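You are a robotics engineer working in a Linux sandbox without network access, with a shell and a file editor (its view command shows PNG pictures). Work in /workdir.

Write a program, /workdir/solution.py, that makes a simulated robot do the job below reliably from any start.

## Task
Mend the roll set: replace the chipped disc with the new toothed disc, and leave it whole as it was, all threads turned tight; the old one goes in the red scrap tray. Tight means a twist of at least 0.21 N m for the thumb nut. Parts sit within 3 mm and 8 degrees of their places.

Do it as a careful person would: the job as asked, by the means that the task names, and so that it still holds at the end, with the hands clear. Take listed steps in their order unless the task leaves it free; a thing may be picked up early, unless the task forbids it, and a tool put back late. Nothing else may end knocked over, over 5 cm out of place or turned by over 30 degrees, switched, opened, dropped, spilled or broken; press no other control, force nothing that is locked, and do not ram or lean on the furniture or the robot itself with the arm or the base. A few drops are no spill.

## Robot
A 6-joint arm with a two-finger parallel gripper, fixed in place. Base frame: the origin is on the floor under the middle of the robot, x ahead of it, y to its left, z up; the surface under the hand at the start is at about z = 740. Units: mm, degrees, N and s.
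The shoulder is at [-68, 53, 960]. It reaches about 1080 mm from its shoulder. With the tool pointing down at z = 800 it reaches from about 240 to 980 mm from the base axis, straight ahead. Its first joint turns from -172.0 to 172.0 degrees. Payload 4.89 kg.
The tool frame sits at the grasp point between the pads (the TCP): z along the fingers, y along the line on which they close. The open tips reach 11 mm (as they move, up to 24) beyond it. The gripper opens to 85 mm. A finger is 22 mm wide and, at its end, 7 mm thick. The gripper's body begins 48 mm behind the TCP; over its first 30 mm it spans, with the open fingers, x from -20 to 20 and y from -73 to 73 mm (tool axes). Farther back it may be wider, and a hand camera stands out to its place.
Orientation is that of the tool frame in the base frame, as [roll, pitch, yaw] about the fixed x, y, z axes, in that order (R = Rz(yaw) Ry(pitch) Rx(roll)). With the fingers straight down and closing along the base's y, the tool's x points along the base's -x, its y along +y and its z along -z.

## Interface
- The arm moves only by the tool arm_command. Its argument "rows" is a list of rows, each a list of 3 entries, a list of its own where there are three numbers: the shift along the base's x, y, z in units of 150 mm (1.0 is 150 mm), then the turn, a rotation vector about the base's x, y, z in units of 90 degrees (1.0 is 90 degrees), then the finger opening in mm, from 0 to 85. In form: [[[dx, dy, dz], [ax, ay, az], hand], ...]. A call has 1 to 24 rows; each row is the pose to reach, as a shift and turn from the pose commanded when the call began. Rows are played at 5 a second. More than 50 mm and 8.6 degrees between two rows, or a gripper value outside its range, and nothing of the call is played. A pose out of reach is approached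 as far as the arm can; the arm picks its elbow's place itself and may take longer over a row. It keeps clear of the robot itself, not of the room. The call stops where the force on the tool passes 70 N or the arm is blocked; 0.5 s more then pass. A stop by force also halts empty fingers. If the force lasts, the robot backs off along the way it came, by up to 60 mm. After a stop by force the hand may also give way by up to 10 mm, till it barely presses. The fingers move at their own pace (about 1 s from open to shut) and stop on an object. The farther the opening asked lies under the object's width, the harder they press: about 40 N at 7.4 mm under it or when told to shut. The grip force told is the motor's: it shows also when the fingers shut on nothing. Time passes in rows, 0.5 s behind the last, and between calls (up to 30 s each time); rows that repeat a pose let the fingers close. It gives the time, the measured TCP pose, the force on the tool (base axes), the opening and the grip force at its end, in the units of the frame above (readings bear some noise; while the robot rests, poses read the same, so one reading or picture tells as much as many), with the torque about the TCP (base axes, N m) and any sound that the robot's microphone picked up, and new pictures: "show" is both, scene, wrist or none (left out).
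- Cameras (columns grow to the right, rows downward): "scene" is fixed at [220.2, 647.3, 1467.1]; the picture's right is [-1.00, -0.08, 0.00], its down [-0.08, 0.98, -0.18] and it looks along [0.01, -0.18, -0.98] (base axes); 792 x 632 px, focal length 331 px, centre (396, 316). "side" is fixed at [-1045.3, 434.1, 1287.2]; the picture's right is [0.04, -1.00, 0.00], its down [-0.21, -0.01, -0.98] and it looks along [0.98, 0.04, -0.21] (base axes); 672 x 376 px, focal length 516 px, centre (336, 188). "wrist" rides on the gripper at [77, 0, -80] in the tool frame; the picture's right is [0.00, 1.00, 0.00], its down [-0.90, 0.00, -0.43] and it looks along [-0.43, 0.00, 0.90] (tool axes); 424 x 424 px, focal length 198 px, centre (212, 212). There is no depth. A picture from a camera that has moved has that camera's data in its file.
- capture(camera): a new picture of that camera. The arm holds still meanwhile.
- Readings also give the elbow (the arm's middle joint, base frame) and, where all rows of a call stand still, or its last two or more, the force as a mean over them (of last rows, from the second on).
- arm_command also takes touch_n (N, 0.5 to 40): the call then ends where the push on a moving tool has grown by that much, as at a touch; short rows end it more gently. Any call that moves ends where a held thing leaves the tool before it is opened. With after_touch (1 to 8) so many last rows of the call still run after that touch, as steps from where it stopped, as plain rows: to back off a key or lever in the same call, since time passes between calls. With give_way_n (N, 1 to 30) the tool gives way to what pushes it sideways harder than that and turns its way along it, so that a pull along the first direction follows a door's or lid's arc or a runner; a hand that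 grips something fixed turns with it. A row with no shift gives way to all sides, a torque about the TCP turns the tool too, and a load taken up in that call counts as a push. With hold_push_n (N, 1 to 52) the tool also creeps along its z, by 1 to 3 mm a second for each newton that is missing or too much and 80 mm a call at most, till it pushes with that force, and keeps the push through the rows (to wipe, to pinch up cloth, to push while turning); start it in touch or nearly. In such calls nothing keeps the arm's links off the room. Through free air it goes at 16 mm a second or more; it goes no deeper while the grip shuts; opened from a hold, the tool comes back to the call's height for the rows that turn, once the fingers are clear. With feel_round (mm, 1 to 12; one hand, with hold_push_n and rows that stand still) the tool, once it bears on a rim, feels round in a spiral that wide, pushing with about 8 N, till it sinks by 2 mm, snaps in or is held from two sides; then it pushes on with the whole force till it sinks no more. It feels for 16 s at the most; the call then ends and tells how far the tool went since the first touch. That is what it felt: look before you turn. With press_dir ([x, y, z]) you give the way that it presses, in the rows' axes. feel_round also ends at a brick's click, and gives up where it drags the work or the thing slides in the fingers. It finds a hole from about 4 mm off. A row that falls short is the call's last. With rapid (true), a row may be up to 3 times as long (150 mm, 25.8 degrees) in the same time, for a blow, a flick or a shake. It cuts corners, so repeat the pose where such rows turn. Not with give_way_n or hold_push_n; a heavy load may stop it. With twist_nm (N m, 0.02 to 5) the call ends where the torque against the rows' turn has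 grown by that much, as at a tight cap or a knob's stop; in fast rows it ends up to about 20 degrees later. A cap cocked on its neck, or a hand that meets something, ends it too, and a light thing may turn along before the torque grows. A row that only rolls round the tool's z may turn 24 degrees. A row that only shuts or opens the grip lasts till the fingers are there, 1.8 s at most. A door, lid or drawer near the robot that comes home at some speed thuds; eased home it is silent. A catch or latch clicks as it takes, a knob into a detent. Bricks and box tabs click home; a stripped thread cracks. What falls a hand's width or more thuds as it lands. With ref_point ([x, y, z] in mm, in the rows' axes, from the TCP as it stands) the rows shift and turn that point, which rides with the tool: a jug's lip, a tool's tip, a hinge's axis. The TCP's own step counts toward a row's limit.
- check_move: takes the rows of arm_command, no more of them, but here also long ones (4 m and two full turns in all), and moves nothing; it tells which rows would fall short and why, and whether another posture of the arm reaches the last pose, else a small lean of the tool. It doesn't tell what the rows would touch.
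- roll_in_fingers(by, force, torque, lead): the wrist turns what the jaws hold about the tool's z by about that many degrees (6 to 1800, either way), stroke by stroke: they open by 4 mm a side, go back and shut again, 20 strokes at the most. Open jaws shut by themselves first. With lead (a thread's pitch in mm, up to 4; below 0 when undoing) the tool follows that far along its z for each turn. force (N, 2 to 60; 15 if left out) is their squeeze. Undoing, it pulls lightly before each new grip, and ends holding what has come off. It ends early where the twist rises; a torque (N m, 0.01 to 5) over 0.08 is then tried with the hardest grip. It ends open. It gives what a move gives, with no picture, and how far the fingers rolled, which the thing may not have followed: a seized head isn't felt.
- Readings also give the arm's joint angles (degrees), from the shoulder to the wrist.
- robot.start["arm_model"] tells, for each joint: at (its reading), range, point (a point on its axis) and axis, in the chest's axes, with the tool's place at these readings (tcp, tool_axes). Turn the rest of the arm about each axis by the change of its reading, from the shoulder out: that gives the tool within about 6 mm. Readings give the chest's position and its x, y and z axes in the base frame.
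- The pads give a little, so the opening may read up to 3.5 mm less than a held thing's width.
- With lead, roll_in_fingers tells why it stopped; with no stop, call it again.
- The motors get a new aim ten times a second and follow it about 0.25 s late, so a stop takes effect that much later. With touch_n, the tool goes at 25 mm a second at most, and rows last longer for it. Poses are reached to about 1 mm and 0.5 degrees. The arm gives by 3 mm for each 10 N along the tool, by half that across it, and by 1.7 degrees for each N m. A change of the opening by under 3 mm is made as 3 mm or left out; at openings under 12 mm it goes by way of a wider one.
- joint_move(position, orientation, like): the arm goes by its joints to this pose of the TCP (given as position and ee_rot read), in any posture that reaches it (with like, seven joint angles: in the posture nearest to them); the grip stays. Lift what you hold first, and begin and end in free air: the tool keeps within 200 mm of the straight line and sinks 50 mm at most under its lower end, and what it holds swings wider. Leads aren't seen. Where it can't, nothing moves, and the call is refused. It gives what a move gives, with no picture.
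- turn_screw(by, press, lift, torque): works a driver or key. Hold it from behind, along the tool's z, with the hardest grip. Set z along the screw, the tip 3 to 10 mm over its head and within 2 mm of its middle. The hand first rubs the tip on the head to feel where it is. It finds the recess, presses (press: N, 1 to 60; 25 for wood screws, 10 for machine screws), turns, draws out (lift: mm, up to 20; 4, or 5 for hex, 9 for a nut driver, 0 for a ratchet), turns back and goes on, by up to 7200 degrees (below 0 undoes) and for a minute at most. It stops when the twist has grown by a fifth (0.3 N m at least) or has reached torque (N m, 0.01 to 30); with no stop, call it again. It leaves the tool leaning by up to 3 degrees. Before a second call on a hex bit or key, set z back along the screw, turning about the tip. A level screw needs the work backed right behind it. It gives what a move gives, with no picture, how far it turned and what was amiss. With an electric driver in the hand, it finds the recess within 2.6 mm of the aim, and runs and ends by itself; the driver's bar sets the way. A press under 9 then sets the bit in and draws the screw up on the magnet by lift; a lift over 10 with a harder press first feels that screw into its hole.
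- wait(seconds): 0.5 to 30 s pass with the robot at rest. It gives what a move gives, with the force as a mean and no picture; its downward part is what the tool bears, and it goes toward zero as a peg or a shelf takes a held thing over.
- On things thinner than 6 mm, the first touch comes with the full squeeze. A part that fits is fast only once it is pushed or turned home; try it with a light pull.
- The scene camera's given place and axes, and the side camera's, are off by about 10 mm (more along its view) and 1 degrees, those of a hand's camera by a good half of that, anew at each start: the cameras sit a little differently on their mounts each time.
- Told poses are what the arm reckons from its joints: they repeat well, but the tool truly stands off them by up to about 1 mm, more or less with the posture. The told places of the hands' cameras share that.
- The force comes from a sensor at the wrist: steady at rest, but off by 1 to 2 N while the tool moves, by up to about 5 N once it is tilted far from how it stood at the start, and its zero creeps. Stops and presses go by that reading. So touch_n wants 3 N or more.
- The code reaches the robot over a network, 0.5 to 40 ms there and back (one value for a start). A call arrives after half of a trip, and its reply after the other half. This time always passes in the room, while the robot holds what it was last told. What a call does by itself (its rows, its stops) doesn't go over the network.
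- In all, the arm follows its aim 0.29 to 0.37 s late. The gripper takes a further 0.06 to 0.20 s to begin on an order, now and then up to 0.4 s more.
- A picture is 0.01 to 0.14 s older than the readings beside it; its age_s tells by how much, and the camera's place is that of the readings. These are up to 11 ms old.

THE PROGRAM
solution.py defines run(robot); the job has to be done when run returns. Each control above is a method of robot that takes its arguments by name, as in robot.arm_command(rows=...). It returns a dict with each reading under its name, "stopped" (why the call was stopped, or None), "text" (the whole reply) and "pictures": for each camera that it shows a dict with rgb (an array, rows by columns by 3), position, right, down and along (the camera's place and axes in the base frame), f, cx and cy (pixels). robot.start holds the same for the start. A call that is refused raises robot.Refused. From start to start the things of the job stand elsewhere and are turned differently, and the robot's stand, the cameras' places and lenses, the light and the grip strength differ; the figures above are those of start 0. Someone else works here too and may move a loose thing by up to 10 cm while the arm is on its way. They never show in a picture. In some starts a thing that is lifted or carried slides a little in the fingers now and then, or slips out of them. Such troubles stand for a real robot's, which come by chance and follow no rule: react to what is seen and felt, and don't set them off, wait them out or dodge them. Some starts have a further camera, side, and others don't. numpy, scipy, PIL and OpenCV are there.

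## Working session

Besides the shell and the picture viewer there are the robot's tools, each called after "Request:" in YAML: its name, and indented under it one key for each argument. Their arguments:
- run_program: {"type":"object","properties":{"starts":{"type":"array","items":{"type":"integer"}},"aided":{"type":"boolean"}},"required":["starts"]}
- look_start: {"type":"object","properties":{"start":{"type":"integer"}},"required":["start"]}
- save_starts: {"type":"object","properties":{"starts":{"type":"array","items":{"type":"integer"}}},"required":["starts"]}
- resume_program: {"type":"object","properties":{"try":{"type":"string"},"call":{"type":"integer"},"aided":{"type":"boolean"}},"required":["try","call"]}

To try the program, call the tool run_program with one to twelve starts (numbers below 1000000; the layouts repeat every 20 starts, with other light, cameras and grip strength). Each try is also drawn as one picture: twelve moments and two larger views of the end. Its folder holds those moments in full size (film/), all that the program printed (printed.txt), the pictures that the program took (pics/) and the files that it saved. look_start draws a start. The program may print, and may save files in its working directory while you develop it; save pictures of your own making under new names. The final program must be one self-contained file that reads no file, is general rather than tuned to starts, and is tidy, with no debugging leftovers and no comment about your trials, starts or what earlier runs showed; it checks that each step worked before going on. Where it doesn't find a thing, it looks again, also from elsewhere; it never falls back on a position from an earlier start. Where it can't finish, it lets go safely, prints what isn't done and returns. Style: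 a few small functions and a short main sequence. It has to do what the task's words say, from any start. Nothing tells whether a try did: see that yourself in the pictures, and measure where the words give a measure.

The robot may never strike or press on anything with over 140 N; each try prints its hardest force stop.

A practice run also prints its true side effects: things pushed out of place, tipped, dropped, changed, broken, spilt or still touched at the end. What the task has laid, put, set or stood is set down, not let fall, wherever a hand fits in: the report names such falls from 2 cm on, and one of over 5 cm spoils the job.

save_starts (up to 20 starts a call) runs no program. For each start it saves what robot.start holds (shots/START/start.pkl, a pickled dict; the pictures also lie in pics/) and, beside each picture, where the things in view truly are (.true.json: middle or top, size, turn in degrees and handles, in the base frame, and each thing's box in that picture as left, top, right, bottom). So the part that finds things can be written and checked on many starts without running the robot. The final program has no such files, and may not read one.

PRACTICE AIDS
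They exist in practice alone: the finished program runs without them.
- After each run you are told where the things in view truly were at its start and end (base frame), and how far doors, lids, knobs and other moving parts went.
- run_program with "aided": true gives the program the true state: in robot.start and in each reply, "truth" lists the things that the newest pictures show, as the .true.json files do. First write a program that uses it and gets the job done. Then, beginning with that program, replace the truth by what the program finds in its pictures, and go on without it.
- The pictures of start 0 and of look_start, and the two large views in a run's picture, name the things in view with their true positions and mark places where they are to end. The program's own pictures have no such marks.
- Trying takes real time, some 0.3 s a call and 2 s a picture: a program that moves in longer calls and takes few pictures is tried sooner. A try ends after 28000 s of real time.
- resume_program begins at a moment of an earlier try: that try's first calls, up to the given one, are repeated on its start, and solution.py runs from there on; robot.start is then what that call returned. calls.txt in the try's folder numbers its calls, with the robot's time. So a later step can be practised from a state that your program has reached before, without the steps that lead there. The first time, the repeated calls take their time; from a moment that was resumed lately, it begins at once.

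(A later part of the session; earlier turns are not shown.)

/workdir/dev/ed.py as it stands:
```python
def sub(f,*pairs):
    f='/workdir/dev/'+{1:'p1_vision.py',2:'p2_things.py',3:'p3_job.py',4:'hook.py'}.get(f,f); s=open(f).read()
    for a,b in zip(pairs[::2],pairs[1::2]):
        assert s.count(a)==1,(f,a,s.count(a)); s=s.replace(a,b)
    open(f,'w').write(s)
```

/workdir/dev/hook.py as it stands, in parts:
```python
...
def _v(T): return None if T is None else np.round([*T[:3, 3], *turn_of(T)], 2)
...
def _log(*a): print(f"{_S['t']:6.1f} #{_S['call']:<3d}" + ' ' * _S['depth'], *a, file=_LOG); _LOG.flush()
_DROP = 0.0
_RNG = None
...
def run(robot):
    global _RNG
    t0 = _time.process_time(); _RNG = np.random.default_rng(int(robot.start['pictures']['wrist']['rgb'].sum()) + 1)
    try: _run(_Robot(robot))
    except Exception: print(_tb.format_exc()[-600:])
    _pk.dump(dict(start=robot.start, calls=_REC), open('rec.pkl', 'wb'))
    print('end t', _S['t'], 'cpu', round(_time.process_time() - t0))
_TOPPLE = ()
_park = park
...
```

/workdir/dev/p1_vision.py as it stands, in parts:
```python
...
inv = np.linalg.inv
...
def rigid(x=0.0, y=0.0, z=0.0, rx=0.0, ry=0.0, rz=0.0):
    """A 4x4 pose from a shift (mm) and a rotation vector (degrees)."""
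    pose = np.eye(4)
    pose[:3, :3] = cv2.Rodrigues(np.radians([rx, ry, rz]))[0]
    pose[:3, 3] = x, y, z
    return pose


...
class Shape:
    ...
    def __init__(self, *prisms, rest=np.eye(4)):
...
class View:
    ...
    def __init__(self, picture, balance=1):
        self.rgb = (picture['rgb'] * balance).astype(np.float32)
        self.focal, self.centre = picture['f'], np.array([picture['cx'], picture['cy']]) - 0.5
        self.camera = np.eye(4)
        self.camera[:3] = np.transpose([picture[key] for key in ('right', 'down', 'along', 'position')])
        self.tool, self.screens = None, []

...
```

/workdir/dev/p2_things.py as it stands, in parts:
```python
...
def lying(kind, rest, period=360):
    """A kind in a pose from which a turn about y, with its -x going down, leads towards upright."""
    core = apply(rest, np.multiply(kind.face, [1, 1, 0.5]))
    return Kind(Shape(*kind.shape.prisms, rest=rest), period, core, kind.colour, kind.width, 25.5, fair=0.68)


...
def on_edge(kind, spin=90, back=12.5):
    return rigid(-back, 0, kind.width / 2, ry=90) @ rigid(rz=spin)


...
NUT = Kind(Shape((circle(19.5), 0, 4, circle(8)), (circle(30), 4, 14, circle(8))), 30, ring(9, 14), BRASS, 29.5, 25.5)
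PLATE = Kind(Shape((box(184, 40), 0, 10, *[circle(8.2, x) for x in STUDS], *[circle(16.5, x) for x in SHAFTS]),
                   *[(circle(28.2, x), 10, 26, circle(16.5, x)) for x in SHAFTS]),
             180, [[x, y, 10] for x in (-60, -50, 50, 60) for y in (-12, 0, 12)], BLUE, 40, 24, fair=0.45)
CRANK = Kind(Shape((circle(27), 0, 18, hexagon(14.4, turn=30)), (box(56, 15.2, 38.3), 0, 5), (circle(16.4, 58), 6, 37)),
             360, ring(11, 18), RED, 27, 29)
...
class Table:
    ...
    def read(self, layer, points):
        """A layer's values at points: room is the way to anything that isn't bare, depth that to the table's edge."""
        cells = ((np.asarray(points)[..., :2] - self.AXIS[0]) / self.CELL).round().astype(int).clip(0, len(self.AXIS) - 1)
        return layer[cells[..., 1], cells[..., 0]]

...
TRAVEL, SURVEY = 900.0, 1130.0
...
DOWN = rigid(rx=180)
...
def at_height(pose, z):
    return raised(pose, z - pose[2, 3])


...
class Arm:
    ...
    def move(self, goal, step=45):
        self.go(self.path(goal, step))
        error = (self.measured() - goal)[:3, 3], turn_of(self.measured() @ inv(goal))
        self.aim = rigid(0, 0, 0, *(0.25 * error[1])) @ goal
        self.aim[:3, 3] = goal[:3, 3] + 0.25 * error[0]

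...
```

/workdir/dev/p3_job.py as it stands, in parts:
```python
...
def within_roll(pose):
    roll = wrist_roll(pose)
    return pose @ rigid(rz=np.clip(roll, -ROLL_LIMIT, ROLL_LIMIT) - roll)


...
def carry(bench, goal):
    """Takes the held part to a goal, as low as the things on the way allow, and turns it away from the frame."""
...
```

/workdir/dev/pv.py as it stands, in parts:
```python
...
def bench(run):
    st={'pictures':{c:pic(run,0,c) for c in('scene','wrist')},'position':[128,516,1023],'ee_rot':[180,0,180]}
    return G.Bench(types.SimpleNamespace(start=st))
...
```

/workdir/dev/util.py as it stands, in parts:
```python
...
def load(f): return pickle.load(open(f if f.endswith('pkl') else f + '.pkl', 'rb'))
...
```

```bash
cd /workdir/dev; cat lg.py; grep -n "SETBACK\|> stand_up\|> search" ../runs/030_start606/log.txt | cut -c1-150
```

```text
import sys,re
# lg.py run from to [all]
f=f'/workdir/runs/{sys.argv[1]}/log.txt'; a,b=int(sys.argv[2]),int(sys.argv[3]); al='all' in sys.argv
for l in open(f):
    m=re.match(r'\s*([\d.]+) #(\d+)\s+(.*)',l)
    if not m or not a<=int(m[2])<=b: continue
    t=m[3]
    if t.startswith('PIC') and not al or ' 0 guesses' in t: continue
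    if t.startswith('.') and not al and re.search(r'j7 -?[\d.]+ ?$',t): continue
    print(m[1].split('.')[0],'#'+m[2],re.sub(r'\s+',' ',t.replace(', ',' '))[:int(sys.argv[-1]) if sys.argv[-1].isdigit() and len(sys.argv)>4 else 220])
260: 400.0 #183   !! SETBACK scrap it slipped from the fingers
434: 574.6 #305   !! SETBACK install it slipped from the fingers
473: 596.1 #322  > stand_up right thumb nut
475: 597.8 #323   !! SETBACK stand_up it slipped from the fingers
514: 622.1 #340  > stand_up right thumb nut
533: 648.1 #353   !! SETBACK stand_up the fingers did not close on it
564: 670.3 #368  > stand_up right thumb nut
581: 689.4 #380   !! SETBACK stand_up the fingers did not close on it
612: 713.3 #395  > stand_up right thumb nut
629: 732.9 #407   !! SETBACK stand_up the fingers did not close on it
660: 754.6 #422  > stand_up right thumb nut
712: 802.1 #451  > stand_up right thumb nut
```

```bash
cd /workdir/dev; python3 lg.py 030_start606 300 470 170 | grep -v "on_seat\|roll frame" | cut -c1-200; cat util.py | head -40
```

```text
568 #303 = pick_loose right thumb nut hold [ -0.02 -0.18 -25.8 -0.1 0.01 0.65] moved [-0.13 0.13 0. 0. 0. 0.64] q 0.84
568 #303 > install right thumb nut
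574 #305 . 7 [468.0 324.0 882.1] [179.9 -0.1 -25.4] F [-0.4 -1.1 -0.3] T 0.02 w 19.6 0.1 j7 -131.0 stopped in row 6: the held thing left the tool; the commanded pose is now the me
574 #305 !! SETBACK install it slipped from the fingers
574 #305 > recover right thumb nut
578 #311 > pick_loose right thumb nut
582 #313 = sightings right thumb nut 1 guesses last moved [ 0.67 -7.17 28.65 17.83 0.94 -1.9 ] q 0.16
582 #313 = sightings right thumb nut 1 guesses 0.96 [449.14 261.89 740. 1.48]
582 #313 = sightings right thumb nut 1 guesses K0 last moved [ 3.89 -1.11 0. 0. 0. 3.16] q 0.22
582 #313 = sightings right thumb nut 6 guesses K0 last moved [ 0.19 -1.1 0. 0. 0. 5.41] q 0.18
582 #313 = sightings right thumb nut 1 guesses K1 last moved [-0.09 -1.83 0. 0. 0. 3.24] q 0.08
582 #313 = sightings right thumb nut 1 guesses K1 0.77 [449.19 261.94 740. 1.53]
585 #315 = sightings right thumb nut 1 guesses 0.59 [448.43 261.02 740. -26.55]
585 #315 = sightings right thumb nut 1 guesses K0 last moved [-2.28 -2.95 0. 0. 0. -6.1 ] q 0.37
585 #315 = sightings right thumb nut 6 guesses K0 last moved [ 0.79 -0.27 0. 0. 0. -6.62] q 0.17
585 #315 = sightings right thumb nut 1 guesses K1 0.70 [449.61 261.73 740. -29.27]
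588 #318 = sightings right thumb nut 1 guesses 0.45 [448.23 261.56 740. -26.25]
588 #318 = sightings right thumb nut 4 guesses 0.45 [448.23 261.56 740. 22.94]
588 #318 = sightings right thumb nut 1 guesses K0 last moved [-0.56 0.34 0. 0. 0. 13.15] q 0.17
588 #318 = sightings right thumb nut 6 guesses K0 last moved [-0.25 1.23 0. 0. 0. 1.59] q 0.13
588 #318 = sightings right thumb nut 1 guesses K1 0.66 [449.61 262.39 740. -26.26]
596 #322 = pick_loose right thumb nut hold [ -0.38 -0.19 -25.6 0.27 -0.1 119.97] moved [0.1 0.11 0. 0. 0. 3.77] q 0.61
596 #322 > stand_up right thumb nut
597 #323 . 20 [416.7 307.7 882.1] [-179.7 0.0 -146.3] F [-0.4 -1.2 0.5] T 0.01 w 19.6 0.0 j7 -9.3 stopped in row 6: the held thing left the tool; the commanded pose is now the mea
597 #323 !! SETBACK stand_up it slipped from the fingers
597 #323 > recover right thumb nut
604 #329 > pick_loose right thumb nut
608 #331 = sightings right thumb nut 1 guesses last moved [ 1.11 7.09 -16.31 14.49 -5.21 2.82] q 0.13
608 #331 = sightings right thumb nut 1 guesses 0.63 [471.82 241.86 740. 1.72]
608 #331 = sightings right thumb nut 1 guesses K0 last moved [-0.49 -4.44 0. 0. 0. -1.92] q 0.09
608 #331 = sightings right thumb nut 6 guesses K0 last moved [-0.92 0.01 0. 0. 0. -5.44] q 0.22
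608 #331 = sightings right thumb nut 1 guesses K1 last moved [0.08 1.01 0. 0. 0. 4.65] q 0.11
608 #331 = sightings right thumb nut 1 guesses K1 0.70 [473.39 241.92 740. 1.49]
611 #333 = sightings right thumb nut 1 guesses 0.58 [472.38 241.24 740. -29.56]
611 #333 = sightings right thumb nut 1 guesses K0 last moved [-2.66 -2.69 0. 0. 0. -7.48] q 0.38
611 #333 = sightings right thumb nut 6 guesses K0 last moved [-1.64 1.45 0. 0. 0. 6.3 ] q 0.23
611 #333 = sightings right thumb nut 1 guesses K1 0.70 [473.54 241.96 740. -29.42]
614 #336 = sightings right thumb nut 1 guesses 0.48 [471.94 241.59 740. -27.55]
614 #336 = sightings right thumb nut 2 guesses 0.45 [471.95 241.57 740. 3.29]
614 #336 = sightings right thumb nut 1 guesses K0 last moved [ 1.36 -0.57 0. 0. 0. -0.05] q 0.19
614 #336 = sightings right thumb nut 6 guesses K0 last moved [-0.05 0.81 0. 0. 0. -3.75] q 0.08
614 #336 = sightings right thumb nut 1 guesses K1 0.66 [473.44 242.39 740. -27.76]
622 #340 = pick_loose right thumb nut hold [ -0.16 0.19 -25. -0.01 0.09 120.16] moved [-0.12 0.52 0. 0. 0. 0.43] q 0.64
622 #340 > stand_up right thumb nut
634 #345 . 10 {'touch_n': 4} [122.7 717.0 764.6] [-179.9 0.1 -125.3] F [-0.7 -0.5 1.3] T 0.03 w 30.1 39.7 j7 19.7 stopped in row 9: the force on the tool changed by as much as was
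638 #349 = sightings right thumb nut 1 guesses 0.50 [122.57 716.03 740. -4.04]
638 #349 = sightings right thumb nut 1 guesses 0.48 [122.55 716.06 740. 6.13]
638 #349 = sightings right thumb nut 1 guesses K0 last moved [ -2.02 -0.6 0. 0. 0. -11.43] q 0.32
638 #349 = sightings right thumb nut 6 guesses K0 last moved [ 0.78 -0.31 0. 0. 0. -1.95] q 0.12
638 #349 = sightings right thumb nut 1 guesses K1 0.63 [123.2 717.08 740. -3.65]
648 #353 !! SETBACK stand_up the fingers did not close on it
648 #353 > recover right thumb nut
655 #359 > pick_loose right thumb nut
659 #361 = sightings right thumb nut 1 guesses 0.61 [119.51 717.2 740. 0.85]
659 #361 = sightings right thumb nut 1 guesses K0 last moved [-2.1 0.59 0. 0. 0. 0.29] q 0.25
659 #361 = sightings right thumb nut 6 guesses K0 last moved [1.17 2.36 0. 0. 0. 0.25] q 0.17
659 #361 = sightings right thumb nut 1 guesses K1 0.73 [119.47 718.56 740. -2.93]
662 #364 = sightings right thumb nut 1 guesses 0.42 [119.45 717.29 740. 0.78]
662 #364 = sightings right thumb nut 3 guesses 0.47 [119.43 717.31 740. 9.34]
662 #364 = sightings right thumb nut 1 guesses K0 last moved [ 1.74 -0.28 0. 0. 0. -1.52] q 0.19
662 #364 = sightings right thumb nut 6 guesses K0 last moved [-0.46 0.86 0. 0. 0. -1.64] q 0.15
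662 #364 = sightings right thumb nut 1 guesses K1 0.62 [119.27 718.89 740. 0.95]
670 #368 = pick_loose right thumb nut hold [ 0.04 0.08 -25.8 -0.04 -0.07 90.23] moved [-0.3 0.08 0. 0. 0. 2.46] q 0.51
670 #368 > stand_up right thumb nut
675 #372 . 10 {'touch_n': 4} [122.2 717.2 765.9] [180.0 0.2 -95.0] F [0.0 -1.1 0.6] T 0.02 w 30.1 41.4 j7 -10.7 stopped in row 9: the force on the tool changed by as much as was a
679 #376 = sightings right thumb nut 1 guesses 0.59 [122.47 715.33 740. -4.28]
679 #376 = sightings right thumb nut 1 guesses K0 last moved [ 0.79 -1.72 0. 0. 0. -23.35] q 0.22
679 #376 = sightings right thumb nut 6 guesses K0 last moved [ 0.29 -1.67 0. 0. 0. -2.76] q 0.14
679 #376 = sightings right thumb nut 1 guesses K1 0.73 [122.5 716.66 740. -8.36]
689 #380 !! SETBACK stand_up the fingers did not close on it
689 #380 > recover right thumb nut
697 #386 > pick_loose right thumb nut
701 #388 = sightings right thumb nut 1 guesses 0.58 [119.48 716.52 740. -6.57]
701 #388 = sightings right thumb nut 1 guesses K0 last moved [-1.72 -2.74 0. 0. 0. -3.07] q 0.29
701 #388 = sightings right thumb nut 6 guesses K0 last moved [ 0.68 -1.93 0. 0. 0. -19.87] q 0.30
701 #388 = sightings right thumb nut 1 guesses K1 0.73 [119.51 717.85 740. -7.34]
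705 #391 = sightings right thumb nut 1 guesses 0.43 [119.42 716.75 740. -7.39]
705 #391 = sightings right thumb nut 3 guesses 0.41 [119.38 716.76 740. 22.23]
705 #391 = sightings right thumb nut 1 guesses K0 last moved [ 1.81 -0.3 0. 0. 0. -2.61] q 0.21
705 #391 = sightings right thumb nut 6 guesses K0 last moved [-0.83 0.96 0. 0. 0. 3.3 ] q 0.14
705 #391 = sightings right thumb nut 1 guesses K1 0.59 [119.51 718.24 740. -13.67]
713 #395 = pick_loose right thumb nut hold [ -0.01 -0.05 -25.6 0.08 -0.08 90.21] moved [-0.19 0.26 0. 0. 0. -1.87] q 0.50
713 #395 > stand_up right thumb nut
719 #399 . 10 {'touch_n': 4} [122.5 717.8 765.7] [179.9 0.1 -95.3] F [-0.1 -0.1 0.4] T 0.02 w 29.7 38.3 j7 -10.5 stopped in row 9: the force on the tool changed by as much as was 
722 #403 = sightings right thumb nut 1 guesses 0.61 [122.57 716.2 740. -8.74]
722 #403 = sightings right thumb nut 1 guesses K0 last moved [ 1.55 -0.35 0. 0. 0. -2.23] q 0.23
722 #403 = sightings right thumb nut 6 guesses K0 last moved [ 0.12 -2.54 0. 0. 0. -3.05] q 0.10
722 #403 = sightings right thumb nut 1 guesses K1 0.70 [122.61 717.49 740. -2.07]
732 #407 . 1 [135.2 717.9 773.0] [-180.0 29.7 -2.1] F [1.6 -2.2 0.5] T -0.11 w 19.9 0.6 j7 -116.7 stopped in row 1: the held thing left the tool; the commanded pose is now the mea
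732 #407 !! SETBACK stand_up the fingers did not close on it
732 #407 > recover right thumb nut
740 #413 > pick_loose right thumb nut
743 #415 = sightings right thumb nut 1 guesses 0.59 [119.77 717.92 740. -6.16]
743 #415 = sightings right thumb nut 1 guesses K0 last moved [-1.54 0.99 0. 0. 0. -1.72] q 0.26
743 #415 = sightings right thumb nut 6 guesses K0 last moved [1.23 2.37 0. 0. 0. 0.42] q 0.17
743 #415 = sightings right thumb nut 1 guesses K1 0.72 [119.64 719.37 740. 3.05]
747 #418 = sightings right thumb nut 1 guesses 0.41 [119.62 717.08 740. 4.41]
747 #418 = sightings right thumb nut 3 guesses 0.42 [119.62 717.06 740. 25.72]
747 #418 = sightings right thumb nut 1 guesses K0 last moved [ 1.6 -1.4 0. 0. 0. -1.74] q 0.20
747 #418 = sightings right thumb nut 6 guesses K0 last moved [0.24 0.71 0. 0. 0. 3.71] q 0.12
747 #418 = sightings right thumb nut 1 guesses K1 0.62 [119.35 718.65 740. 7.83]
754 #422 = pick_loose right thumb nut hold [ -0.59 0.03 -25.4 0.07 0.05 90.08] moved [-0.26 0.05 0. 0. 0. 3.96] q 0.53
754 #422 > stand_up right thumb nut
760 #426 . 10 {'touch_n': 4} [122.8 716.8 765.5] [-179.9 0.0 -95.2] F [-0.1 -1.0 0.1] T 0.03 w 29.0 35.7 j7 -10.5 stopped in row 9: the force on the tool changed by as much as was
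764 #430 = sightings right thumb nut 1 guesses 0.60 [122.67 715.6 740. -5.88]
764 #430 = sightings right thumb nut 1 guesses K0 last moved [ 1.72 -0.96 0. 0. 0. -1.58] q 0.24
764 #430 = sightings right thumb nut 6 guesses K0 last moved [-0.5 -0.59 0. 0. 0. -4.88] q 0.11
764 #430 = sightings right thumb nut 1 guesses K1 0.73 [122.69 716.89 740. -6.08]
781 #437 . 19 {'touch_n': 4} [133.1 716.2 765.9] [179.6 -60.1 -6.1] F [-4.6 3.1 1.0] T -0.31 w 29.0 37.3 j7 -77.1 stopped in row 13: the force on the tool changed by as much as wa
783 #439 > pick_loose right thumb nut
789 #442 = sightings right thumb nut 1 guesses last moved [ 1.06 0.69 1.21 4.13 6.55 -1.6 ] q 0.07
789 #442 = sightings right thumb nut 2 guesses last moved [ 6.11 7.84 -21.55 4.1 -12.79 3.65] q 0.37
789 #442 = sightings right thumb nut 1 guesses K0 last moved [ 0.44 -2.4 0. 0. 0. 0.57] q 0.06
789 #442 = sightings right thumb nut 6 guesses K0 0.46 [161.54 713.12 740. -4.86]
789 #442 = sightings right thumb nut 1 guesses K1 last moved [ 1.49 -0.04 0. 0. 0. 0.73] q 0.06
789 #442 = sightings right thumb nut 1 guesses K1 last moved [-0.33 0.15 0. 0. 0. 0.35] q 0.27
794 #444 = sightings right thumb nut 1 guesses last moved [-10.06 0.86 -12.7 4.74 16.7 2.17] q 0.44
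794 #444 = sightings right thumb nut 2 guesses last moved [ -5.21 2.73 -29.27 2.26 -18.7 0.86] q 0.43
794 #444 = sightings right thumb nut 1 guesses K0 0.61 [161.08 712.87 740. -5.2 ]
794 #444 = sightings right thumb nut 1 guesses K1 last moved [-3.05 -0.22 0. 0. 0. -1.6 ] q 0.21
794 #444 = sightings right thumb nut 1 guesses K1 last moved [ 2.16 0.06 0. 0. 0. -0.81] q 0.27
796 #447 = sightings right thumb nut 1 guesses last moved [ -9.23 0.18 -15.97 0.85 0.53 3.23] q 0.24
796 #447 = sightings right thumb nut 6 guesses last moved [-1.6 -1.55 -1.77 -8.24 4.11 5.92] q 0.19
796 #447 = sightings right thumb nut 1 guesses K0 0.58 [160.7 712.86 740. -4.95]
796 #447 = sightings right thumb nut 1 guesses K1 last moved [ -0.86 0.21 0. 0. 0. -13.21] q 0.23
796 #447 = sightings right thumb nut 6 guesses K1 last moved [ 0.98 -0.16 0. 0. 0. -0.63] q 0.18
802 #451 = pick_loose right thumb nut hold [ 0.06 0.07 -25.2 -0.02 0.09 -0.11] moved [ 0.77 0.11 0. 0. 0. -2.61] q 0.38
802 #451 > stand_up right thumb nut
807 #455 . 10 {'touch_n': 4} [122.6 717.4 765.2] [179.9 0.2 -4.8] F [-0.3 -0.3 0.0] T 0.03 w 28.7 37.6 j7 -101.0 stopped in row 9: the force on the tool changed by as much as was 
812 #459 = sightings right thumb nut 1 guesses last moved [-0.16 -0.11 9.12 -0.91 19.59 3.35] q 0.38
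812 #459 = sightings right thumb nut 2 guesses last moved [ -3.74 -3.26 8.42 -14.35 27.61 -0.71] q 0.30
812 #459 = sightings right thumb nut 1 guesses K0 0.58 [123.39 716.36 740. -4.59]
812 #459 = sightings right thumb nut 1 guesses K1 last moved [-0.76 -1.03 0. 0. 0. 3.27] q 0.23
812 #459 = sightings right thumb nut 1 guesses K1 last moved [ 2.18 -1. 0. 0. 0. 4.03] q 0.33
827 #466 . 19 {'touch_n': 4} [133.6 716.2 764.0] [179.8 -59.8 -4.6] F [-4.2 2.8 0.9] T -0.29 w 28.7 35.7 j7 -80.4 stopped in row 14: the force on the tool changed by as much as wa
829 #468 > pick_loose right thumb nut
import pickle, cv2, numpy as np, sys
sys.path.insert(0, '/workdir/dev')
def load(f): return pickle.load(open(f if f.endswith('pkl') else f + '.pkl', 'rb'))
def overlay(G, view, items, scale=3, crop=None, pad=15, size=None):
    im = cv2.resize(view.rgb[:, :, ::-1].astype('u1'), None, fx=scale, fy=scale, interpolation=cv2.INTER_CUBIC); allp = []
    for shape, pose in items:
        pts, found, across, w = G.match_edges(view, shape, pose, 1.5)
        if not len(pts): continue
        px = view.project(G.apply(pose, pts)); allp.append(px)
        miss = abs(((px - found) * across).sum(1))
        for p, ww, m in zip(px, w, miss):
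            c = (0, 255, 0) if ww > .4 and m < .7 else (255, 0, 255)
            cv2.circle(im, tuple(int(round(v * 16)) for v in (p + .5) * scale - .5), 12, c, -1, shift=4)
    if crop is None and allp:
        a = np.vstack(allp); c = (a.min(0) + a.max(0)) / 2; h = (a.max(0) - a.min(0)).max() / 2 + pad
        crop = [max(0, int(c[0] - h)), max(0, int(c[1] - h)), int(c[0] + h), int(c[1] + h)]
    if crop is not None: im = im[crop[1] * scale:crop[3] * scale, crop[0] * scale:crop[2] * scale]
    if size: im = cv2.resize(im, None, fx=size / max(im.shape), fy=size / max(im.shape), interpolation=cv2.INTER_AREA)
    return im
def sheet(ims, cols, out='/workdir/v/a.jpg'):
    h = max(i.shape[0] for i in ims); w = max(i.shape[1] for i in ims)
    ims = [np.pad(i, ((0, h - i.shape[0]), (0, w - i.shape[1]), (0, 0))) for i in ims]
    while len(ims) % cols: ims.append(ims[0] * 0)
    cv2.imwrite(out, np.vstack([np.hstack(ims[i:i + cols]) for i in range(0, len(ims), cols)]))
def vec(G, T): return np.round([*T[:3, 3], *G.turn_of(T)], 2)
np.set_printoptions(suppress=True, linewidth=200)
def rec(run):
    d=load(f'/workdir/runs/{run}/rec')
    for n,k,r in d['calls']:
        for p in r['pictures'].values(): p['rgb']=cv2.imdecode(p['rgb'],1)
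    return d
def viewat(G,d,i,mount=None):
    r=d['calls'][i][2]; m=r['mine']
    v=G.View(r['pictures']['wrist'],m.get('balance',1)); v.tool=m['tool']; v.camera=v.tool@(m['mount'] if mount is None else mount); v.screens=[(v.tool,G.hand_solids(m['width']))]; return v
```

```bash
cd /workdir/dev; cat > e61.py <<'EOF'
from ed import sub
sub(2, '''NUT.fallen = [lying(NUT, on_edge(NUT)), lying(NUT, rigid(z=14, ry=180), 30)]
''', '''UPTURNED_NUT = lying(NUT, rigid(z=14, ry=180), 30)
NUT.fallen = [lying(NUT, on_edge(NUT)), UPTURNED_NUT]
''')
sub(3, '''    grip = part.pose @ rigid(-1.5, 0, part.kind.width / 2 - 6.8, ry=30) @ rigid(z=23.8) @ DOWN
''', '''    tips = (-4, 0, 7.2) if part.kind is UPTURNED_NUT else (-1.5, 0, part.kind.width / 2 - 6.8)
    grip = part.pose @ rigid(*tips, ry=30) @ rigid(z=23.8) @ DOWN
''', 'for _ in range(10):\n        try:', 'for _ in range(14):\n        try:')
sub(4, '''    def __init__(s, robot): s._r = robot; s.start = robot.start; s.Refused = robot.Refused
''', '''    def __init__(s, robot):
        s._r = robot; s.start = robot.start; s.Refused = robot.Refused; s.old = []
        if _REPLAY:
            d = _pk.load(open(f'/workdir/runs/{_REPLAY[0]}/rec.pkl', 'rb')); s.start = d['start']; s.old = d['calls'][:_REPLAY[1]]
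            for n, k, r in s.old:
                for p in r['pictures'].values(): p['rgb'] = cv2.imdecode(p['rgb'], 1)
''', '''            r = getattr(s._r, name)(**kw)
''', '''            if s.old:
                n0, k0, r = s.old.pop(0); drop = None; assert n0 == name, 'replay differs'
            elif _UNTIL and _S['call'] > _UNTIL: raise RuntimeError('enough')
            else: r = getattr(s._r, name)(**kw)
''', '_RNG = None\n', '_RNG = None\n_REPLAY = None\n_UNTIL = 0\n_BESIDE = 0\n', '''    return _park(bench, part)
''', '''    if _BESIDE and part.kind in (PLATE, CRANK) and part.name not in _S.setdefault('beside', []):
        _S['beside'].append(part.name); f = bench.frame.pose
        if part.kind is PLATE: want = f @ rigid(_RNG.uniform(-25, 25), -_RNG.uniform(58, 74), _RNG.choice([30, 110]), rz=_RNG.uniform(-3, 3))
        else: want = f @ rigid(_RNG.uniform(-40, 40), -_RNG.uniform(60, 64), 12, rz=_RNG.choice([0, 180]) + _RNG.uniform(-3, 3))
        g = within_roll(want @ inv(arm.hold))
        carry(bench, at_height(g, TRAVEL)); arm.move(at_height(g, max(g[2, 3], 790)), 15); _log('BESIDE', part.name, _v(inv(f) @ g @ arm.hold))
        try: arm.grip(part.kind.width + 14)
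        finally: arm.part = None
    return _park(bench, part)
''')
EOF
python3 e61.py; cat > build.py <<'EOF'
import sys,os
d='/workdir/dev/'
s=''.join(open(d+f).read() for f in ('p1_vision.py','p2_things.py','p3_job.py'))
open(d+'sol.py','w').write(s)
if 'final' not in sys.argv:
    s+=open(d+'hook.py').read().replace('_DROP = 0.0','_DROP = '+(sys.argv[1] if sys.argv[1:] else '0.0')).replace('_TOPPLE = ()','_TOPPLE = '+repr(sys.argv[2:]))
    for k,v in (('REPLAY','None'),('UNTIL','0'),('BESIDE','0')): s=s.replace(f'_{k} = {v}\n',f'_{k} = {os.environ.get(k,v)}\n')
open('/workdir/solution.py','w').write(s); print(len(s.splitlines()),'lines')
EOF
REPLAY="('030_start606',349)" UNTIL=400 python3 build.py; sed -n 346,351p ../runs/030_start606/calls.txt
```

```text
1347 lines
346 635.0 s arm_command
347 637.1 s arm_command
348 638.0 s arm_command
349 638.0 s capture
350 643.0 s arm_command
351 644.2 s arm_command
```

Request:
resume_program:
  try: "030_start606"
  call: 349

```text
start 606: the program ran to its end; ended at 759 s after 52 calls; force stops 0; side effects: rolls nut1 is still touched; picture: runs/031_start606/film.png
truly, at the start (base frame, mm): roll frame middle [384.0, 387.0, 792.0], turned -25.0 degrees; drive gear middle [366.0, 395.0, 761.0], turned -25.0 degrees; drive gear middle [402.0, 378.0, 761.0], turned -15.0 degrees; toothed disc middle [366.0, 395.0, 771.0], turned -25.0 degrees; toothed disc middle [275.0, 656.0, 745.0], turned 87.0 degrees; toothed disc middle [366.0, 395.0, 791.0], turned -25.0 degrees; bearing plate middle [384.0, 387.0, 810.0], turned -25.0 degrees; hand crank middle [354.0, 370.0, 842.0], turned -25.0 degrees; thumb nut middle [315.0, 419.0, 814.0], turned -25.0 degrees; thumb nut middle [453.0, 355.0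, 814.0], turned -25.0 degrees; chipped disc middle [402.0, 378.0, 781.0], turned -15.0 degrees; red scrap tray top [728.0, 518.0, 744.0], turned -48.0 degrees
truly, at the end (base frame, mm): roll frame middle [384.0, 387.0, 792.0], turned -25.0 degrees; toothed disc middle [366.0, 395.0, 771.0], turned -25.0 degrees; toothed disc middle [402.0, 378.0, 781.0], turned 165.0 degrees; bearing plate middle [384.0, 386.0, 810.0], turned -25.0 degrees; hand crank middle [155.0, 435.0, 760.0], turned -13.0 degrees; thumb nut middle [441.0, 500.0, 747.0], turned -94.0 degrees; thumb nut middle [413.0, 403.0, 864.0], turned 99.0 degrees; chipped disc middle [729.0, 519.0, 749.0], turned -147.0 degrees; red scrap tray top [728.0, 518.0, 744.0], turned -48.0 degrees; scrap tray middle [728.0, 518.0, 752.0], turned -48.0 degrees; leaflet middle [537.0, 769.0, 873.0], turned -43.0 degrees
chipped disc: it slipped from the fingers; trying again
right thumb nut: it slipped from the fingers; trying again
right thumb nut: it slipped from the fingers; trying again
ile "solution.py", line 599, in go
    stopped = self.follow(poses)
  File "solution.py", line 594, in follow
    stopped = self.play(poses[first:first + 20], **options)
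  File "solution.py", line 569, in play
    self.reading = self.robot.arm_command(rows=[self.row(pose) for pose in poses], **options)
                   ~~~~~~~~~~~~~~~~~~~~~~^^^^^^^^^^^^^^^^^^^^^^^^^^^^^^^^^^^^^^^^^^^^^^^^^^^^
  File "solution.py", line 1266, in call
    elif _UNTIL and _S['call'] > _UNTIL: raise RuntimeError('enough')
                                         ^^^^^^^^^^^^^^^^^^^^^^^^^^^^
RuntimeError: enough

end t 759.4 cpu 81
```

```bash
cd /workdir/dev; BESIDE=1 UNTIL=230 python3 build.py; sed -i 's/print(_tb.format_exc()\[-600:\])/print(_tb.format_exc()[-600:] if "enough" not in _tb.format_exc()[-20:] else "cut off")/' hook.py; BESIDE=1 UNTIL=230 python3 build.py
```

```text
1347 lines
1347 lines
```

Request:
run_program:
  starts: [606,601,603,608]

```text
start 606: the program ran to its end; ended at 476 s after 193 calls; force stops 0; side effects: none; picture: runs/032_start606/film.png
truly, at the start (base frame, mm): roll frame middle [384.0, 387.0, 792.0], turned -25.0 degrees; drive gear middle [366.0, 395.0, 761.0], turned -25.0 degrees; drive gear middle [402.0, 378.0, 761.0], turned -15.0 degrees; toothed disc middle [366.0, 395.0, 771.0], turned -25.0 degrees; toothed disc middle [275.0, 656.0, 745.0], turned 87.0 degrees; toothed disc middle [366.0, 395.0, 791.0], turned -25.0 degrees; bearing plate middle [384.0, 387.0, 810.0], turned -25.0 degrees; hand crank middle [354.0, 370.0, 842.0], turned -25.0 degrees; thumb nut middle [315.0, 419.0, 814.0], turned -25.0 degrees; thumb nut middle [453.0, 355.0, 814.0], turned -25.0 degrees; chipped disc middle [402.0, 378.0, 781.0], turned -15.0 degrees; red scrap tray top [728.0, 518.0, 744.0], turned -48.0 degrees
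truly, at the end (base frame, mm): roll frame middle [384.0, 387.0, 792.0], turned -25.0 degrees; toothed disc middle [366.0, 395.0, 771.0], turned -25.0 degrees; toothed disc middle [275.0, 656.0, 745.0], turned 87.0 degrees; toothed disc middle [366.0, 395.0, 791.0], turned -25.0 degrees; bearing plate middle [384.0, 387.0, 810.0], turned -25.0 degrees; hand crank middle [156.0, 434.0, 760.0], turned -12.0 degrees; thumb nut middle [437.0, 384.0, 763.0], turned 20.0 degrees; thumb nut middle [453.0, 355.0, 814.0], turned -25.0 degrees; chipped disc middle [402.0, 378.0, 781.0], turned -15.0 degrees; red scrap tray top [728.0, 518.0, 744.0], turned -48.0 degrees; scrap tray middle [728.0, 518.0, 752.0], turned -48.0 degrees; leaflet middle [537.0, 769.0, 873.0], turned -43.0 degrees
hand crank: it slipped from the fingers; trying again
left thumb nut: it slipped from the fingers; trying again
Stopped: the left thumb nut is nowhere to be seen. Not done: park the left thumb nut, park the right thumb nut, park the bearing plate, park the upper disc, park the spacing collar, scrap the chipped disc, install the new disc, install the spacing collar, install the upper disc, install the bearing plate, install the right thumb nut, install the left thumb nut, install the hand crank
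end t 475.6 cpu 157

start 601: the program ran to its end; ended at 490 s after 231 calls; force stops 0; side effects: rolls disc a3 is still touched; picture: runs/032_start601/film.png
truly, at the start (base frame, mm): roll frame middle [544.0, 613.0, 792.0], turned -34.0 degrees; drive gear middle [527.0, 624.0, 761.0], turned -34.0 degrees; drive gear middle [561.0, 602.0, 761.0], turned -24.0 degrees; toothed disc middle [527.0, 624.0, 771.0], turned -34.0 degrees; toothed disc middle [468.0, 799.0, 745.0], turned 121.0 degrees; toothed disc middle [527.0, 624.0, 791.0], turned -34.0 degrees; spacing collar middle [561.0, 602.0, 791.0], turned -24.0 degrees; bearing plate middle [544.0, 613.0, 810.0], turned -34.0 degrees; hand crank middle [512.0, 601.0, 842.0], turned -34.0 degrees; thumb nut middle [481.0, 655.0, 814.0], turned -34.0 degrees; thumb nut middle [607.0, 571.0, 814.0], turned -34.0 degrees; chipped disc middle [561.0, 602.0, 781.0], turned -24.0 degrees; red scrap tray top [675.0, 429.0, 744.0], turned -27.0 degrees; scrap tray middle [675.0, 429.0, 752.0], turned -27.0 degrees
truly, at the end (base frame, mm): roll frame middle [544.0, 613.0, 792.0], turned -34.0 degrees; drive gear middle [528.0, 624.0, 761.0], turned -34.0 degrees; toothed disc middle [528.0, 624.0, 771.0], turned -34.0 degrees; spacing collar middle [528.0, 624.0, 781.0], turned -34.0 degrees; toothed disc middle [468.0, 799.0, 745.0], turned 121.0 degrees; toothed disc middle [320.0, 490.0, 760.0], turned -115.0 degrees; spacing collar middle [561.0, 602.0, 791.0], turned -24.0 degrees; bearing plate middle [220.0, 560.0, 753.0], turned 74.0 degrees; hand crank middle [424.0, 449.0, 760.0], turned -38.0 degrees; thumb nut middle [400.0, 560.0, 747.0], turned -105.0 degrees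; thumb nut middle [520.0, 359.0, 747.0], turned -111.0 degrees; chipped disc middle [561.0, 602.0, 781.0], turned -24.0 degrees; red scrap tray top [675.0, 429.0, 744.0], turned -27.0 degrees; scrap tray middle [675.0, 429.0, 752.0], turned -27.0 degrees
hand crank: it slipped from the fingers; trying again
bearing plate: it slipped from the fingers; trying again
cut off
end t 490.1 cpu 95

start 603: the program ran to its end; ended at 512 s after 231 calls; force stops 4, the hardest at 139 N; side effects: none; picture: runs/032_start603/film.png
truly, at the start (base frame, mm): roll frame middle [527.0, 541.0, 792.0], turned -9.0 degrees; drive gear middle [507.0, 544.0, 761.0], turned -9.0 degrees; toothed disc middle [507.0, 544.0, 771.0], turned -9.0 degrees; toothed disc middle [345.0, 514.0, 745.0], turned 152.0 degrees; toothed disc middle [507.0, 544.0, 791.0], turned -9.0 degrees; bearing plate middle [527.0, 541.0, 810.0], turned -9.0 degrees; hand crank middle [503.0, 517.0, 842.0], turned -8.0 degrees; thumb nut middle [452.0, 553.0, 814.0], turned -9.0 degrees; thumb nut middle [602.0, 530.0, 814.0], turned -9.0 degrees; chipped disc middle [547.0, 539.0, 781.0], turned 1.0 degrees; red scrap tray top [666.0, 373.0, 744.0], turned -12.0 degrees; scrap tray middle [666.0, 373.0, 752.0], turned -12.0 degrees
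truly, at the end (base frame, mm): roll frame middle [527.0, 542.0, 792.0], turned -9.0 degrees; drive gear middle [507.0, 544.0, 761.0], turned -9.0 degrees; drive gear middle [547.0, 539.0, 761.0], turned 2.0 degrees; toothed disc middle [507.0, 544.0, 771.0], turned -9.0 degrees; toothed disc middle [345.0, 514.0, 745.0], turned 152.0 degrees; toothed disc middle [507.0, 544.0, 791.0], turned -9.0 degrees; spacing collar middle [547.0, 539.0, 791.0], turned 1.0 degrees; bearing plate middle [502.0, 484.0, 762.0], turned -9.0 degrees; hand crank middle [441.0, 351.0, 760.0], turned -48.0 degrees; thumb nut middle [361.0, 409.0, 747.0], turned -79.0 degrees; thumb nut middle [481.0, 680.0, 747.0], turned -64.0 degrees; chipped disc middle [547.0, 539.0, 781.0], turned 1.0 degrees; red scrap tray top [666.0, 373.0, 744.0], turned -12.0 degrees; scrap tray middle [666.0, 373.0, 752.0], turned -12.0 degrees; leaflet middle [610.0, 796.0, 873.0], turned -41.0 degrees
hand crank: it slipped from the fingers; trying again
bearing plate: it slipped from the fingers; trying again
bearing plate: the arm met something on its way (stopped in row 3: the force on the tool passed its limit at 97 N (the readings are from after the stop); the commanded pose is now the measured one); trying again
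bearing plate: the arm met something on its way (stopped in row 3: the force on the tool passed its limit at 115 N (the readings are from after the stop); the commanded pose is now the measured one); trying again
bearing plate: the arm met something on its way (stopped in row 3: the force on the tool passed its limit at 139 N (the readings are from after the stop); the commanded pose is now the measured one); trying again
bearing plate: the arm met something on its way (stopped in row 3: the force on the tool passed its limit at 118 N (the readings are from after the stop); the commanded pose is now the measured one); trying again
cut off
end t 512.5 cpu 117

start 608: the program ran to its end; ended at 476 s after 231 calls; force stops 0; side effects: rolls disc a3 is still touched; picture: runs/032_start608/film.png
truly, at the start (base frame, mm): roll frame middle [560.0, 532.0, 792.0], turned -89.0 degrees; drive gear middle [560.0, 552.0, 761.0], turned -89.0 degrees; drive gear middle [561.0, 512.0, 761.0], turned -79.0 degrees; toothed disc middle [560.0, 552.0, 771.0], turned -89.0 degrees; spacing collar middle [561.0, 512.0, 771.0], turned -79.0 degrees; toothed disc middle [377.0, 629.0, 745.0], turned -90.0 degrees; toothed disc middle [560.0, 552.0, 791.0], turned -89.0 degrees; bearing plate middle [560.0, 532.0, 810.0], turned -89.0 degrees; hand crank middle [532.0, 551.0, 842.0], turned -89.0 degrees; thumb nut middle [558.0, 608.0, 814.0], turned -89.0 degrees; thumb nut middle [562.0, 456.0, 814.0], turned -89.0 degrees; chipped disc middle [561.0, 512.0, 781.0], turned -79.0 degrees; red scrap tray top [716.0, 390.0, 744.0], turned -25.0 degrees; scrap tray middle [716.0, 390.0, 752.0], turned -25.0 degrees
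truly, at the end (base frame, mm): roll frame middle [560.0, 532.0, 792.0], turned -89.0 degrees; drive gear middle [560.0, 552.0, 761.0], turned -89.0 degrees; drive gear middle [561.0, 512.0, 761.0], turned -79.0 degrees; toothed disc middle [560.0, 552.0, 771.0], turned -89.0 degrees; spacing collar middle [561.0, 512.0, 771.0], turned -79.0 degrees; spacing collar middle [560.0, 552.0, 781.0], turned -89.0 degrees; toothed disc middle [377.0, 629.0, 745.0], turned -90.0 degrees; toothed disc middle [450.0, 369.0, 761.0], turned -89.0 degrees; spacing collar middle [561.0, 512.0, 791.0], turned -79.0 degrees; bearing plate middle [210.0, 510.0, 753.0], turned 73.0 degrees; hand crank middle [365.0, 429.0, 760.0], turned -36.0 degrees; thumb nut middle [429.0, 531.0, 747.0], turned -153.0 degrees; thumb nut middle [560.0, 341.0, 747.0], turned -164.0 degrees; chipped disc middle [561.0, 512.0, 781.0], turned -79.0 degrees; red scrap tray top [716.0, 390.0, 744.0], turned -25.0 degrees; scrap tray middle [716.0, 390.0, 752.0], turned -25.0 degrees
hand crank: it slipped from the fingers; trying again
bearing plate: it slipped from the fingers; trying again
cut off
end t 475.5 cpu 99
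```

```bash
cd /workdir/dev; n=$(grep -n BESIDE ../runs/032_start603/log.txt | tail -1 | sed 's/.*#\([0-9]*\).*/\1/'); echo $n; python3 lg.py 032_start603 $n $((n+28)) all 170 | grep -v "on_seat\|roll frame" | cut -c1-190; grep -h "BESIDE\|= pick_loose" ../runs/032_*/log.txt | cut -c1-170
```

```text
180
434 #180 . 2 [506.4 482.4 874.1] [179.9 0.3 -10.3] F [0.1 0.1 -2.7] T 0.01 w 40.0 38.8 j7 -134.3 
434 #180 BESIDE bearing plate [-10.71 -62.33 110. 0. 0. -2.1 ]
435 #181 . 1 [506.3 482.4 874.2] [179.7 -0.2 -10.3] F [0.1 -0.1 -0.3] T 0.01 w 54.5 0.1 j7 -134.1 heard: thud
435 #181 > recover bearing plate
436 #182 . 1 [506.3 482.4 874.1] [179.7 -0.2 -10.3] F [0.2 -0.2 -0.4] T 0.0 w 51.7 0.0 j7 -134.1 
438 #183 . 2 [506.1 482.1 900.2] [179.7 -0.2 -10.3] F [-0.3 0.0 -0.6] T 0.0 w 51.7 0.0 j7 -134.1 
439 #184 . 2 [525.6 542.9 899.8] [179.9 0.3 -8.5] F [0.0 0.1 -0.3] T 0.01 w 51.7 0.1 j7 -132.9 
439 #185 PIC 184
439 #186 . 1 [525.6 542.4 900.1] [-179.9 0.2 -8.5] F [-0.1 -0.1 -0.3] T 0.01 w 51.7 0.2 j7 -133.0 
439 #187 PIC 186
439 #187 > pick_loose bearing plate
444 #188 . 20 [509.2 490.1 900.4] [-179.9 -0.1 -166.6] F [0.1 0.1 -0.6] T 0.01 w 51.7 0.1 j7 22.5 
446 #189 . 3 [506.5 482.7 900.0] [-179.9 -0.2 169.4] F [0.2 0.3 -0.7] T 0.01 w 51.7 0.1 j7 46.0 
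446 #190 PIC 189
446 #190 = sightings bearing plate 1 guesses 0.38 [501.66 485.83 748.75 -8.22]
446 #190 = sightings bearing plate 6 guesses 0.34 [500.44 485.81 740. 171.54]
448 #191 . 1 [501.5 485.6 900.0] [-179.9 -0.1 171.9] F [0.4 -0.2 -0.4] T 0.01 w 51.7 0.0 j7 44.1 
449 #192 . 3 [501.8 486.0 820.2] [179.9 -0.2 171.9] F [-0.2 0.2 -0.2] T 0.0 w 51.7 0.0 j7 43.9 stopped in row 3: the force on the tool passed its limit at 97 N (the readings are f
449 #192 !! SETBACK pick_loose the arm met something on its way (stopped in row 3: the force on the tool passed its limit at 97 N (the readings are from after the stop); the comma
449 #192 !! SETBACK pick_loose the arm met something on its way (stopped in row 3: the force on the tool passed its limit at 97 N (the readings are from after the stop); the comma
449 #192 > recover bearing plate
450 #193 . 1 [501.9 486.1 820.2] [-179.9 -0.4 171.9] F [-0.1 -0.7 0.1] T 0.01 w 51.7 0.0 j7 44.0 
451 #194 . 4 [501.8 486.1 899.6] [-179.8 -0.4 171.9] F [0.2 0.1 -0.5] T 0.0 w 51.7 0.0 j7 44.0 
456 #195 . 20 [523.1 535.8 900.0] [-180.0 -0.2 -31.8] F [-0.1 -0.1 -0.4] T 0.01 w 51.7 0.1 j7 -109.9 
457 #196 . 3 [526.2 542.7 900.2] [-180.0 -0.2 -8.0] F [0.0 -0.3 -0.7] T 0.02 w 51.7 0.1 j7 -133.4 
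457 #197 PIC 196
458 #198 . 1 [526.1 542.7 900.3] [180.0 -0.2 -8.2] F [-0.1 -0.4 -0.8] T 0.01 w 51.7 0.0 j7 -133.3 
458 #199 PIC 198
458 #199 > pick_loose bearing plate
463 #200 . 20 [504.7 493.2 899.6] [-179.8 0.0 -164.8] F [0.1 0.4 -0.6] T 0.02 w 51.7 0.1 j7 21.2 
464 #201 . 3 [501.6 486.2 899.5] [-179.8 0.0 171.6] F [-0.1 0.3 -0.2] T 0.01 w 51.7 0.0 j7 44.4 
464 #202 PIC 201
464 #202 = sightings bearing plate 1 guesses 0.34 [500.54 486.32 740. -8.45]
464 #202 = sightings bearing plate 6 guesses 0.34 [500.53 486.31 740. 171.55]
466 #203 . 1 [500.8 486.6 900.3] [-179.8 0.0 171.6] F [0.0 -0.4 -0.4] T 0.01 w 51.7 0.1 j7 44.5 
468 #204 . 3 [499.8 485.8 819.7] [179.9 0.0 171.7] F [-0.3 -0.1 0.2] T 0.04 w 51.7 0.1 j7 44.3 stopped in row 3: the force on the tool passed its limit at 115 N (the readings are 
468 #204 !! SETBACK pick_loose the arm met something on its way (stopped in row 3: the force on the tool passed its limit at 115 N (the readings are from after the stop); the comm
468 #204 !! SETBACK pick_loose the arm met something on its way (stopped in row 3: the force on the tool passed its limit at 115 N (the readings are from after the stop); the comm
468 #204 > recover bearing plate
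468 #205 . 1 [500.1 486.1 820.1] [-179.8 -0.2 171.7] F [-0.3 -0.9 0.1] T 0.03 w 51.2 0.0 j7 44.3 
470 #206 . 5 [500.5 485.6 900.3] [-179.7 -0.3 171.7] F [-0.4 0.2 -0.8] T 0.01 w 51.7 0.0 j7 44.3 
475 #207 . 20 [522.8 534.9 899.8] [-179.7 0.0 -31.8] F [-0.2 -0.2 -0.3] T 0.01 w 51.7 0.1 j7 -110.0 
476 #208 . 3 [526.4 542.8 899.8] [-179.8 0.0 -8.4] F [-0.2 -0.6 -0.5] T 0.01 w 51.7 0.1 j7 -133.1 
 120.8 #36   BESIDE hand crank [ -5.18 -61.49  12.     0.    -0.     0.8 ]
 154.0 #54    = pick_loose hand crank hold [ -0.13   0.29 -42.3   -0.09  -0.18  90.03] moved [-0.11  0.21  0.    0.    0.    0.33] q 0.75
 189.6 #71    = pick_loose hand crank hold [  0.35  -0.08 -29.4   -0.01  -0.2    0.08] moved [0.05 0.08 0.   0.   0.   0.07] q 0.68
 414.2 #178  BESIDE bearing plate [ 23.91 -67.9   30.     0.     0.    -2.9 ]
 434.6 #196   = pick_loose bearing plate hold [  0.18  -0.15 -29.6   -0.15  -0.19  -0.13] moved [0.21 0.16 0.   0.   0.   0.02] q 0.87
 458.9 #213   = pick_loose bearing plate hold [ -0.15   0.04 -23.8   -0.08  -0.02 179.79] moved [0.17 0.48 0.   0.   0.   0.2 ] q 0.78
 146.1 #38   BESIDE hand crank [  0.22 -61.16  12.     0.     0.   179.  ]
 178.8 #56    = pick_loose hand crank hold [  0.17   0.35 -41.7    0.11  -0.18 -90.12] moved [ 0.81 -2.04  0.    0.    0.   -1.73] q 0.68
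 214.3 #73    = pick_loose hand crank hold [  0.34  -0.31 -28.7   -0.09   0.15  -0.33] moved [ 0.26  0.15  0.    0.    0.   -0.24] q 0.64
 434.3 #180  BESIDE bearing plate [-10.71 -62.33 110.     0.     0.    -2.1 ]
 127.7 #38   BESIDE hand crank [ -14.26  -60.6    12.     -0.     -0.   -177.44]
 162.9 #56    = pick_loose hand crank hold [  0.11   0.49 -25.3   -0.08   0.16  -0.08] moved [-0.63 -1.21  0.    0.    0.    1.  ] q 0.40
 227.9 #86    = pick_loose hand crank hold [ -0.1   -0.16 -29.5   -0.    -0.06   0.57] moved [-0.08  0.07  0.    0.    0.    0.34] q 0.52
 129.6 #38   BESIDE hand crank [  31.83  -61.76   12.     -0.     -0.   -177.87]
 161.7 #56    = pick_loose hand crank hold [  0.04  -0.13 -41.8    0.03   0.02 -89.92] moved [ 0.24 -0.15  0.    0.    0.   -0.07] q 0.80
 197.8 #73    = pick_loose hand crank hold [  0.11  -0.27 -28.8   -0.01  -0.18   0.14] moved [-0.1   0.06  0.    0.    0.    0.24] q 0.73
 405.8 #180  BESIDE bearing plate [ 10.94 -65.4  110.     0.    -0.    -0.33]
 425.6 #198   = pick_loose bearing plate hold [ -0.38   0.06 -29.7    0.09  -0.04  -0.12] moved [-0.02 -0.33  0.    0.    0.    0.16] q 0.88
 449.9 #215   = pick_loose bearing plate hold [  -0.25   -0.27  -23.8    -0.16    0.03 -179.92] moved [ 0.19  0.69  0.    0.    0.   -0.1 ] q 0.82
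```

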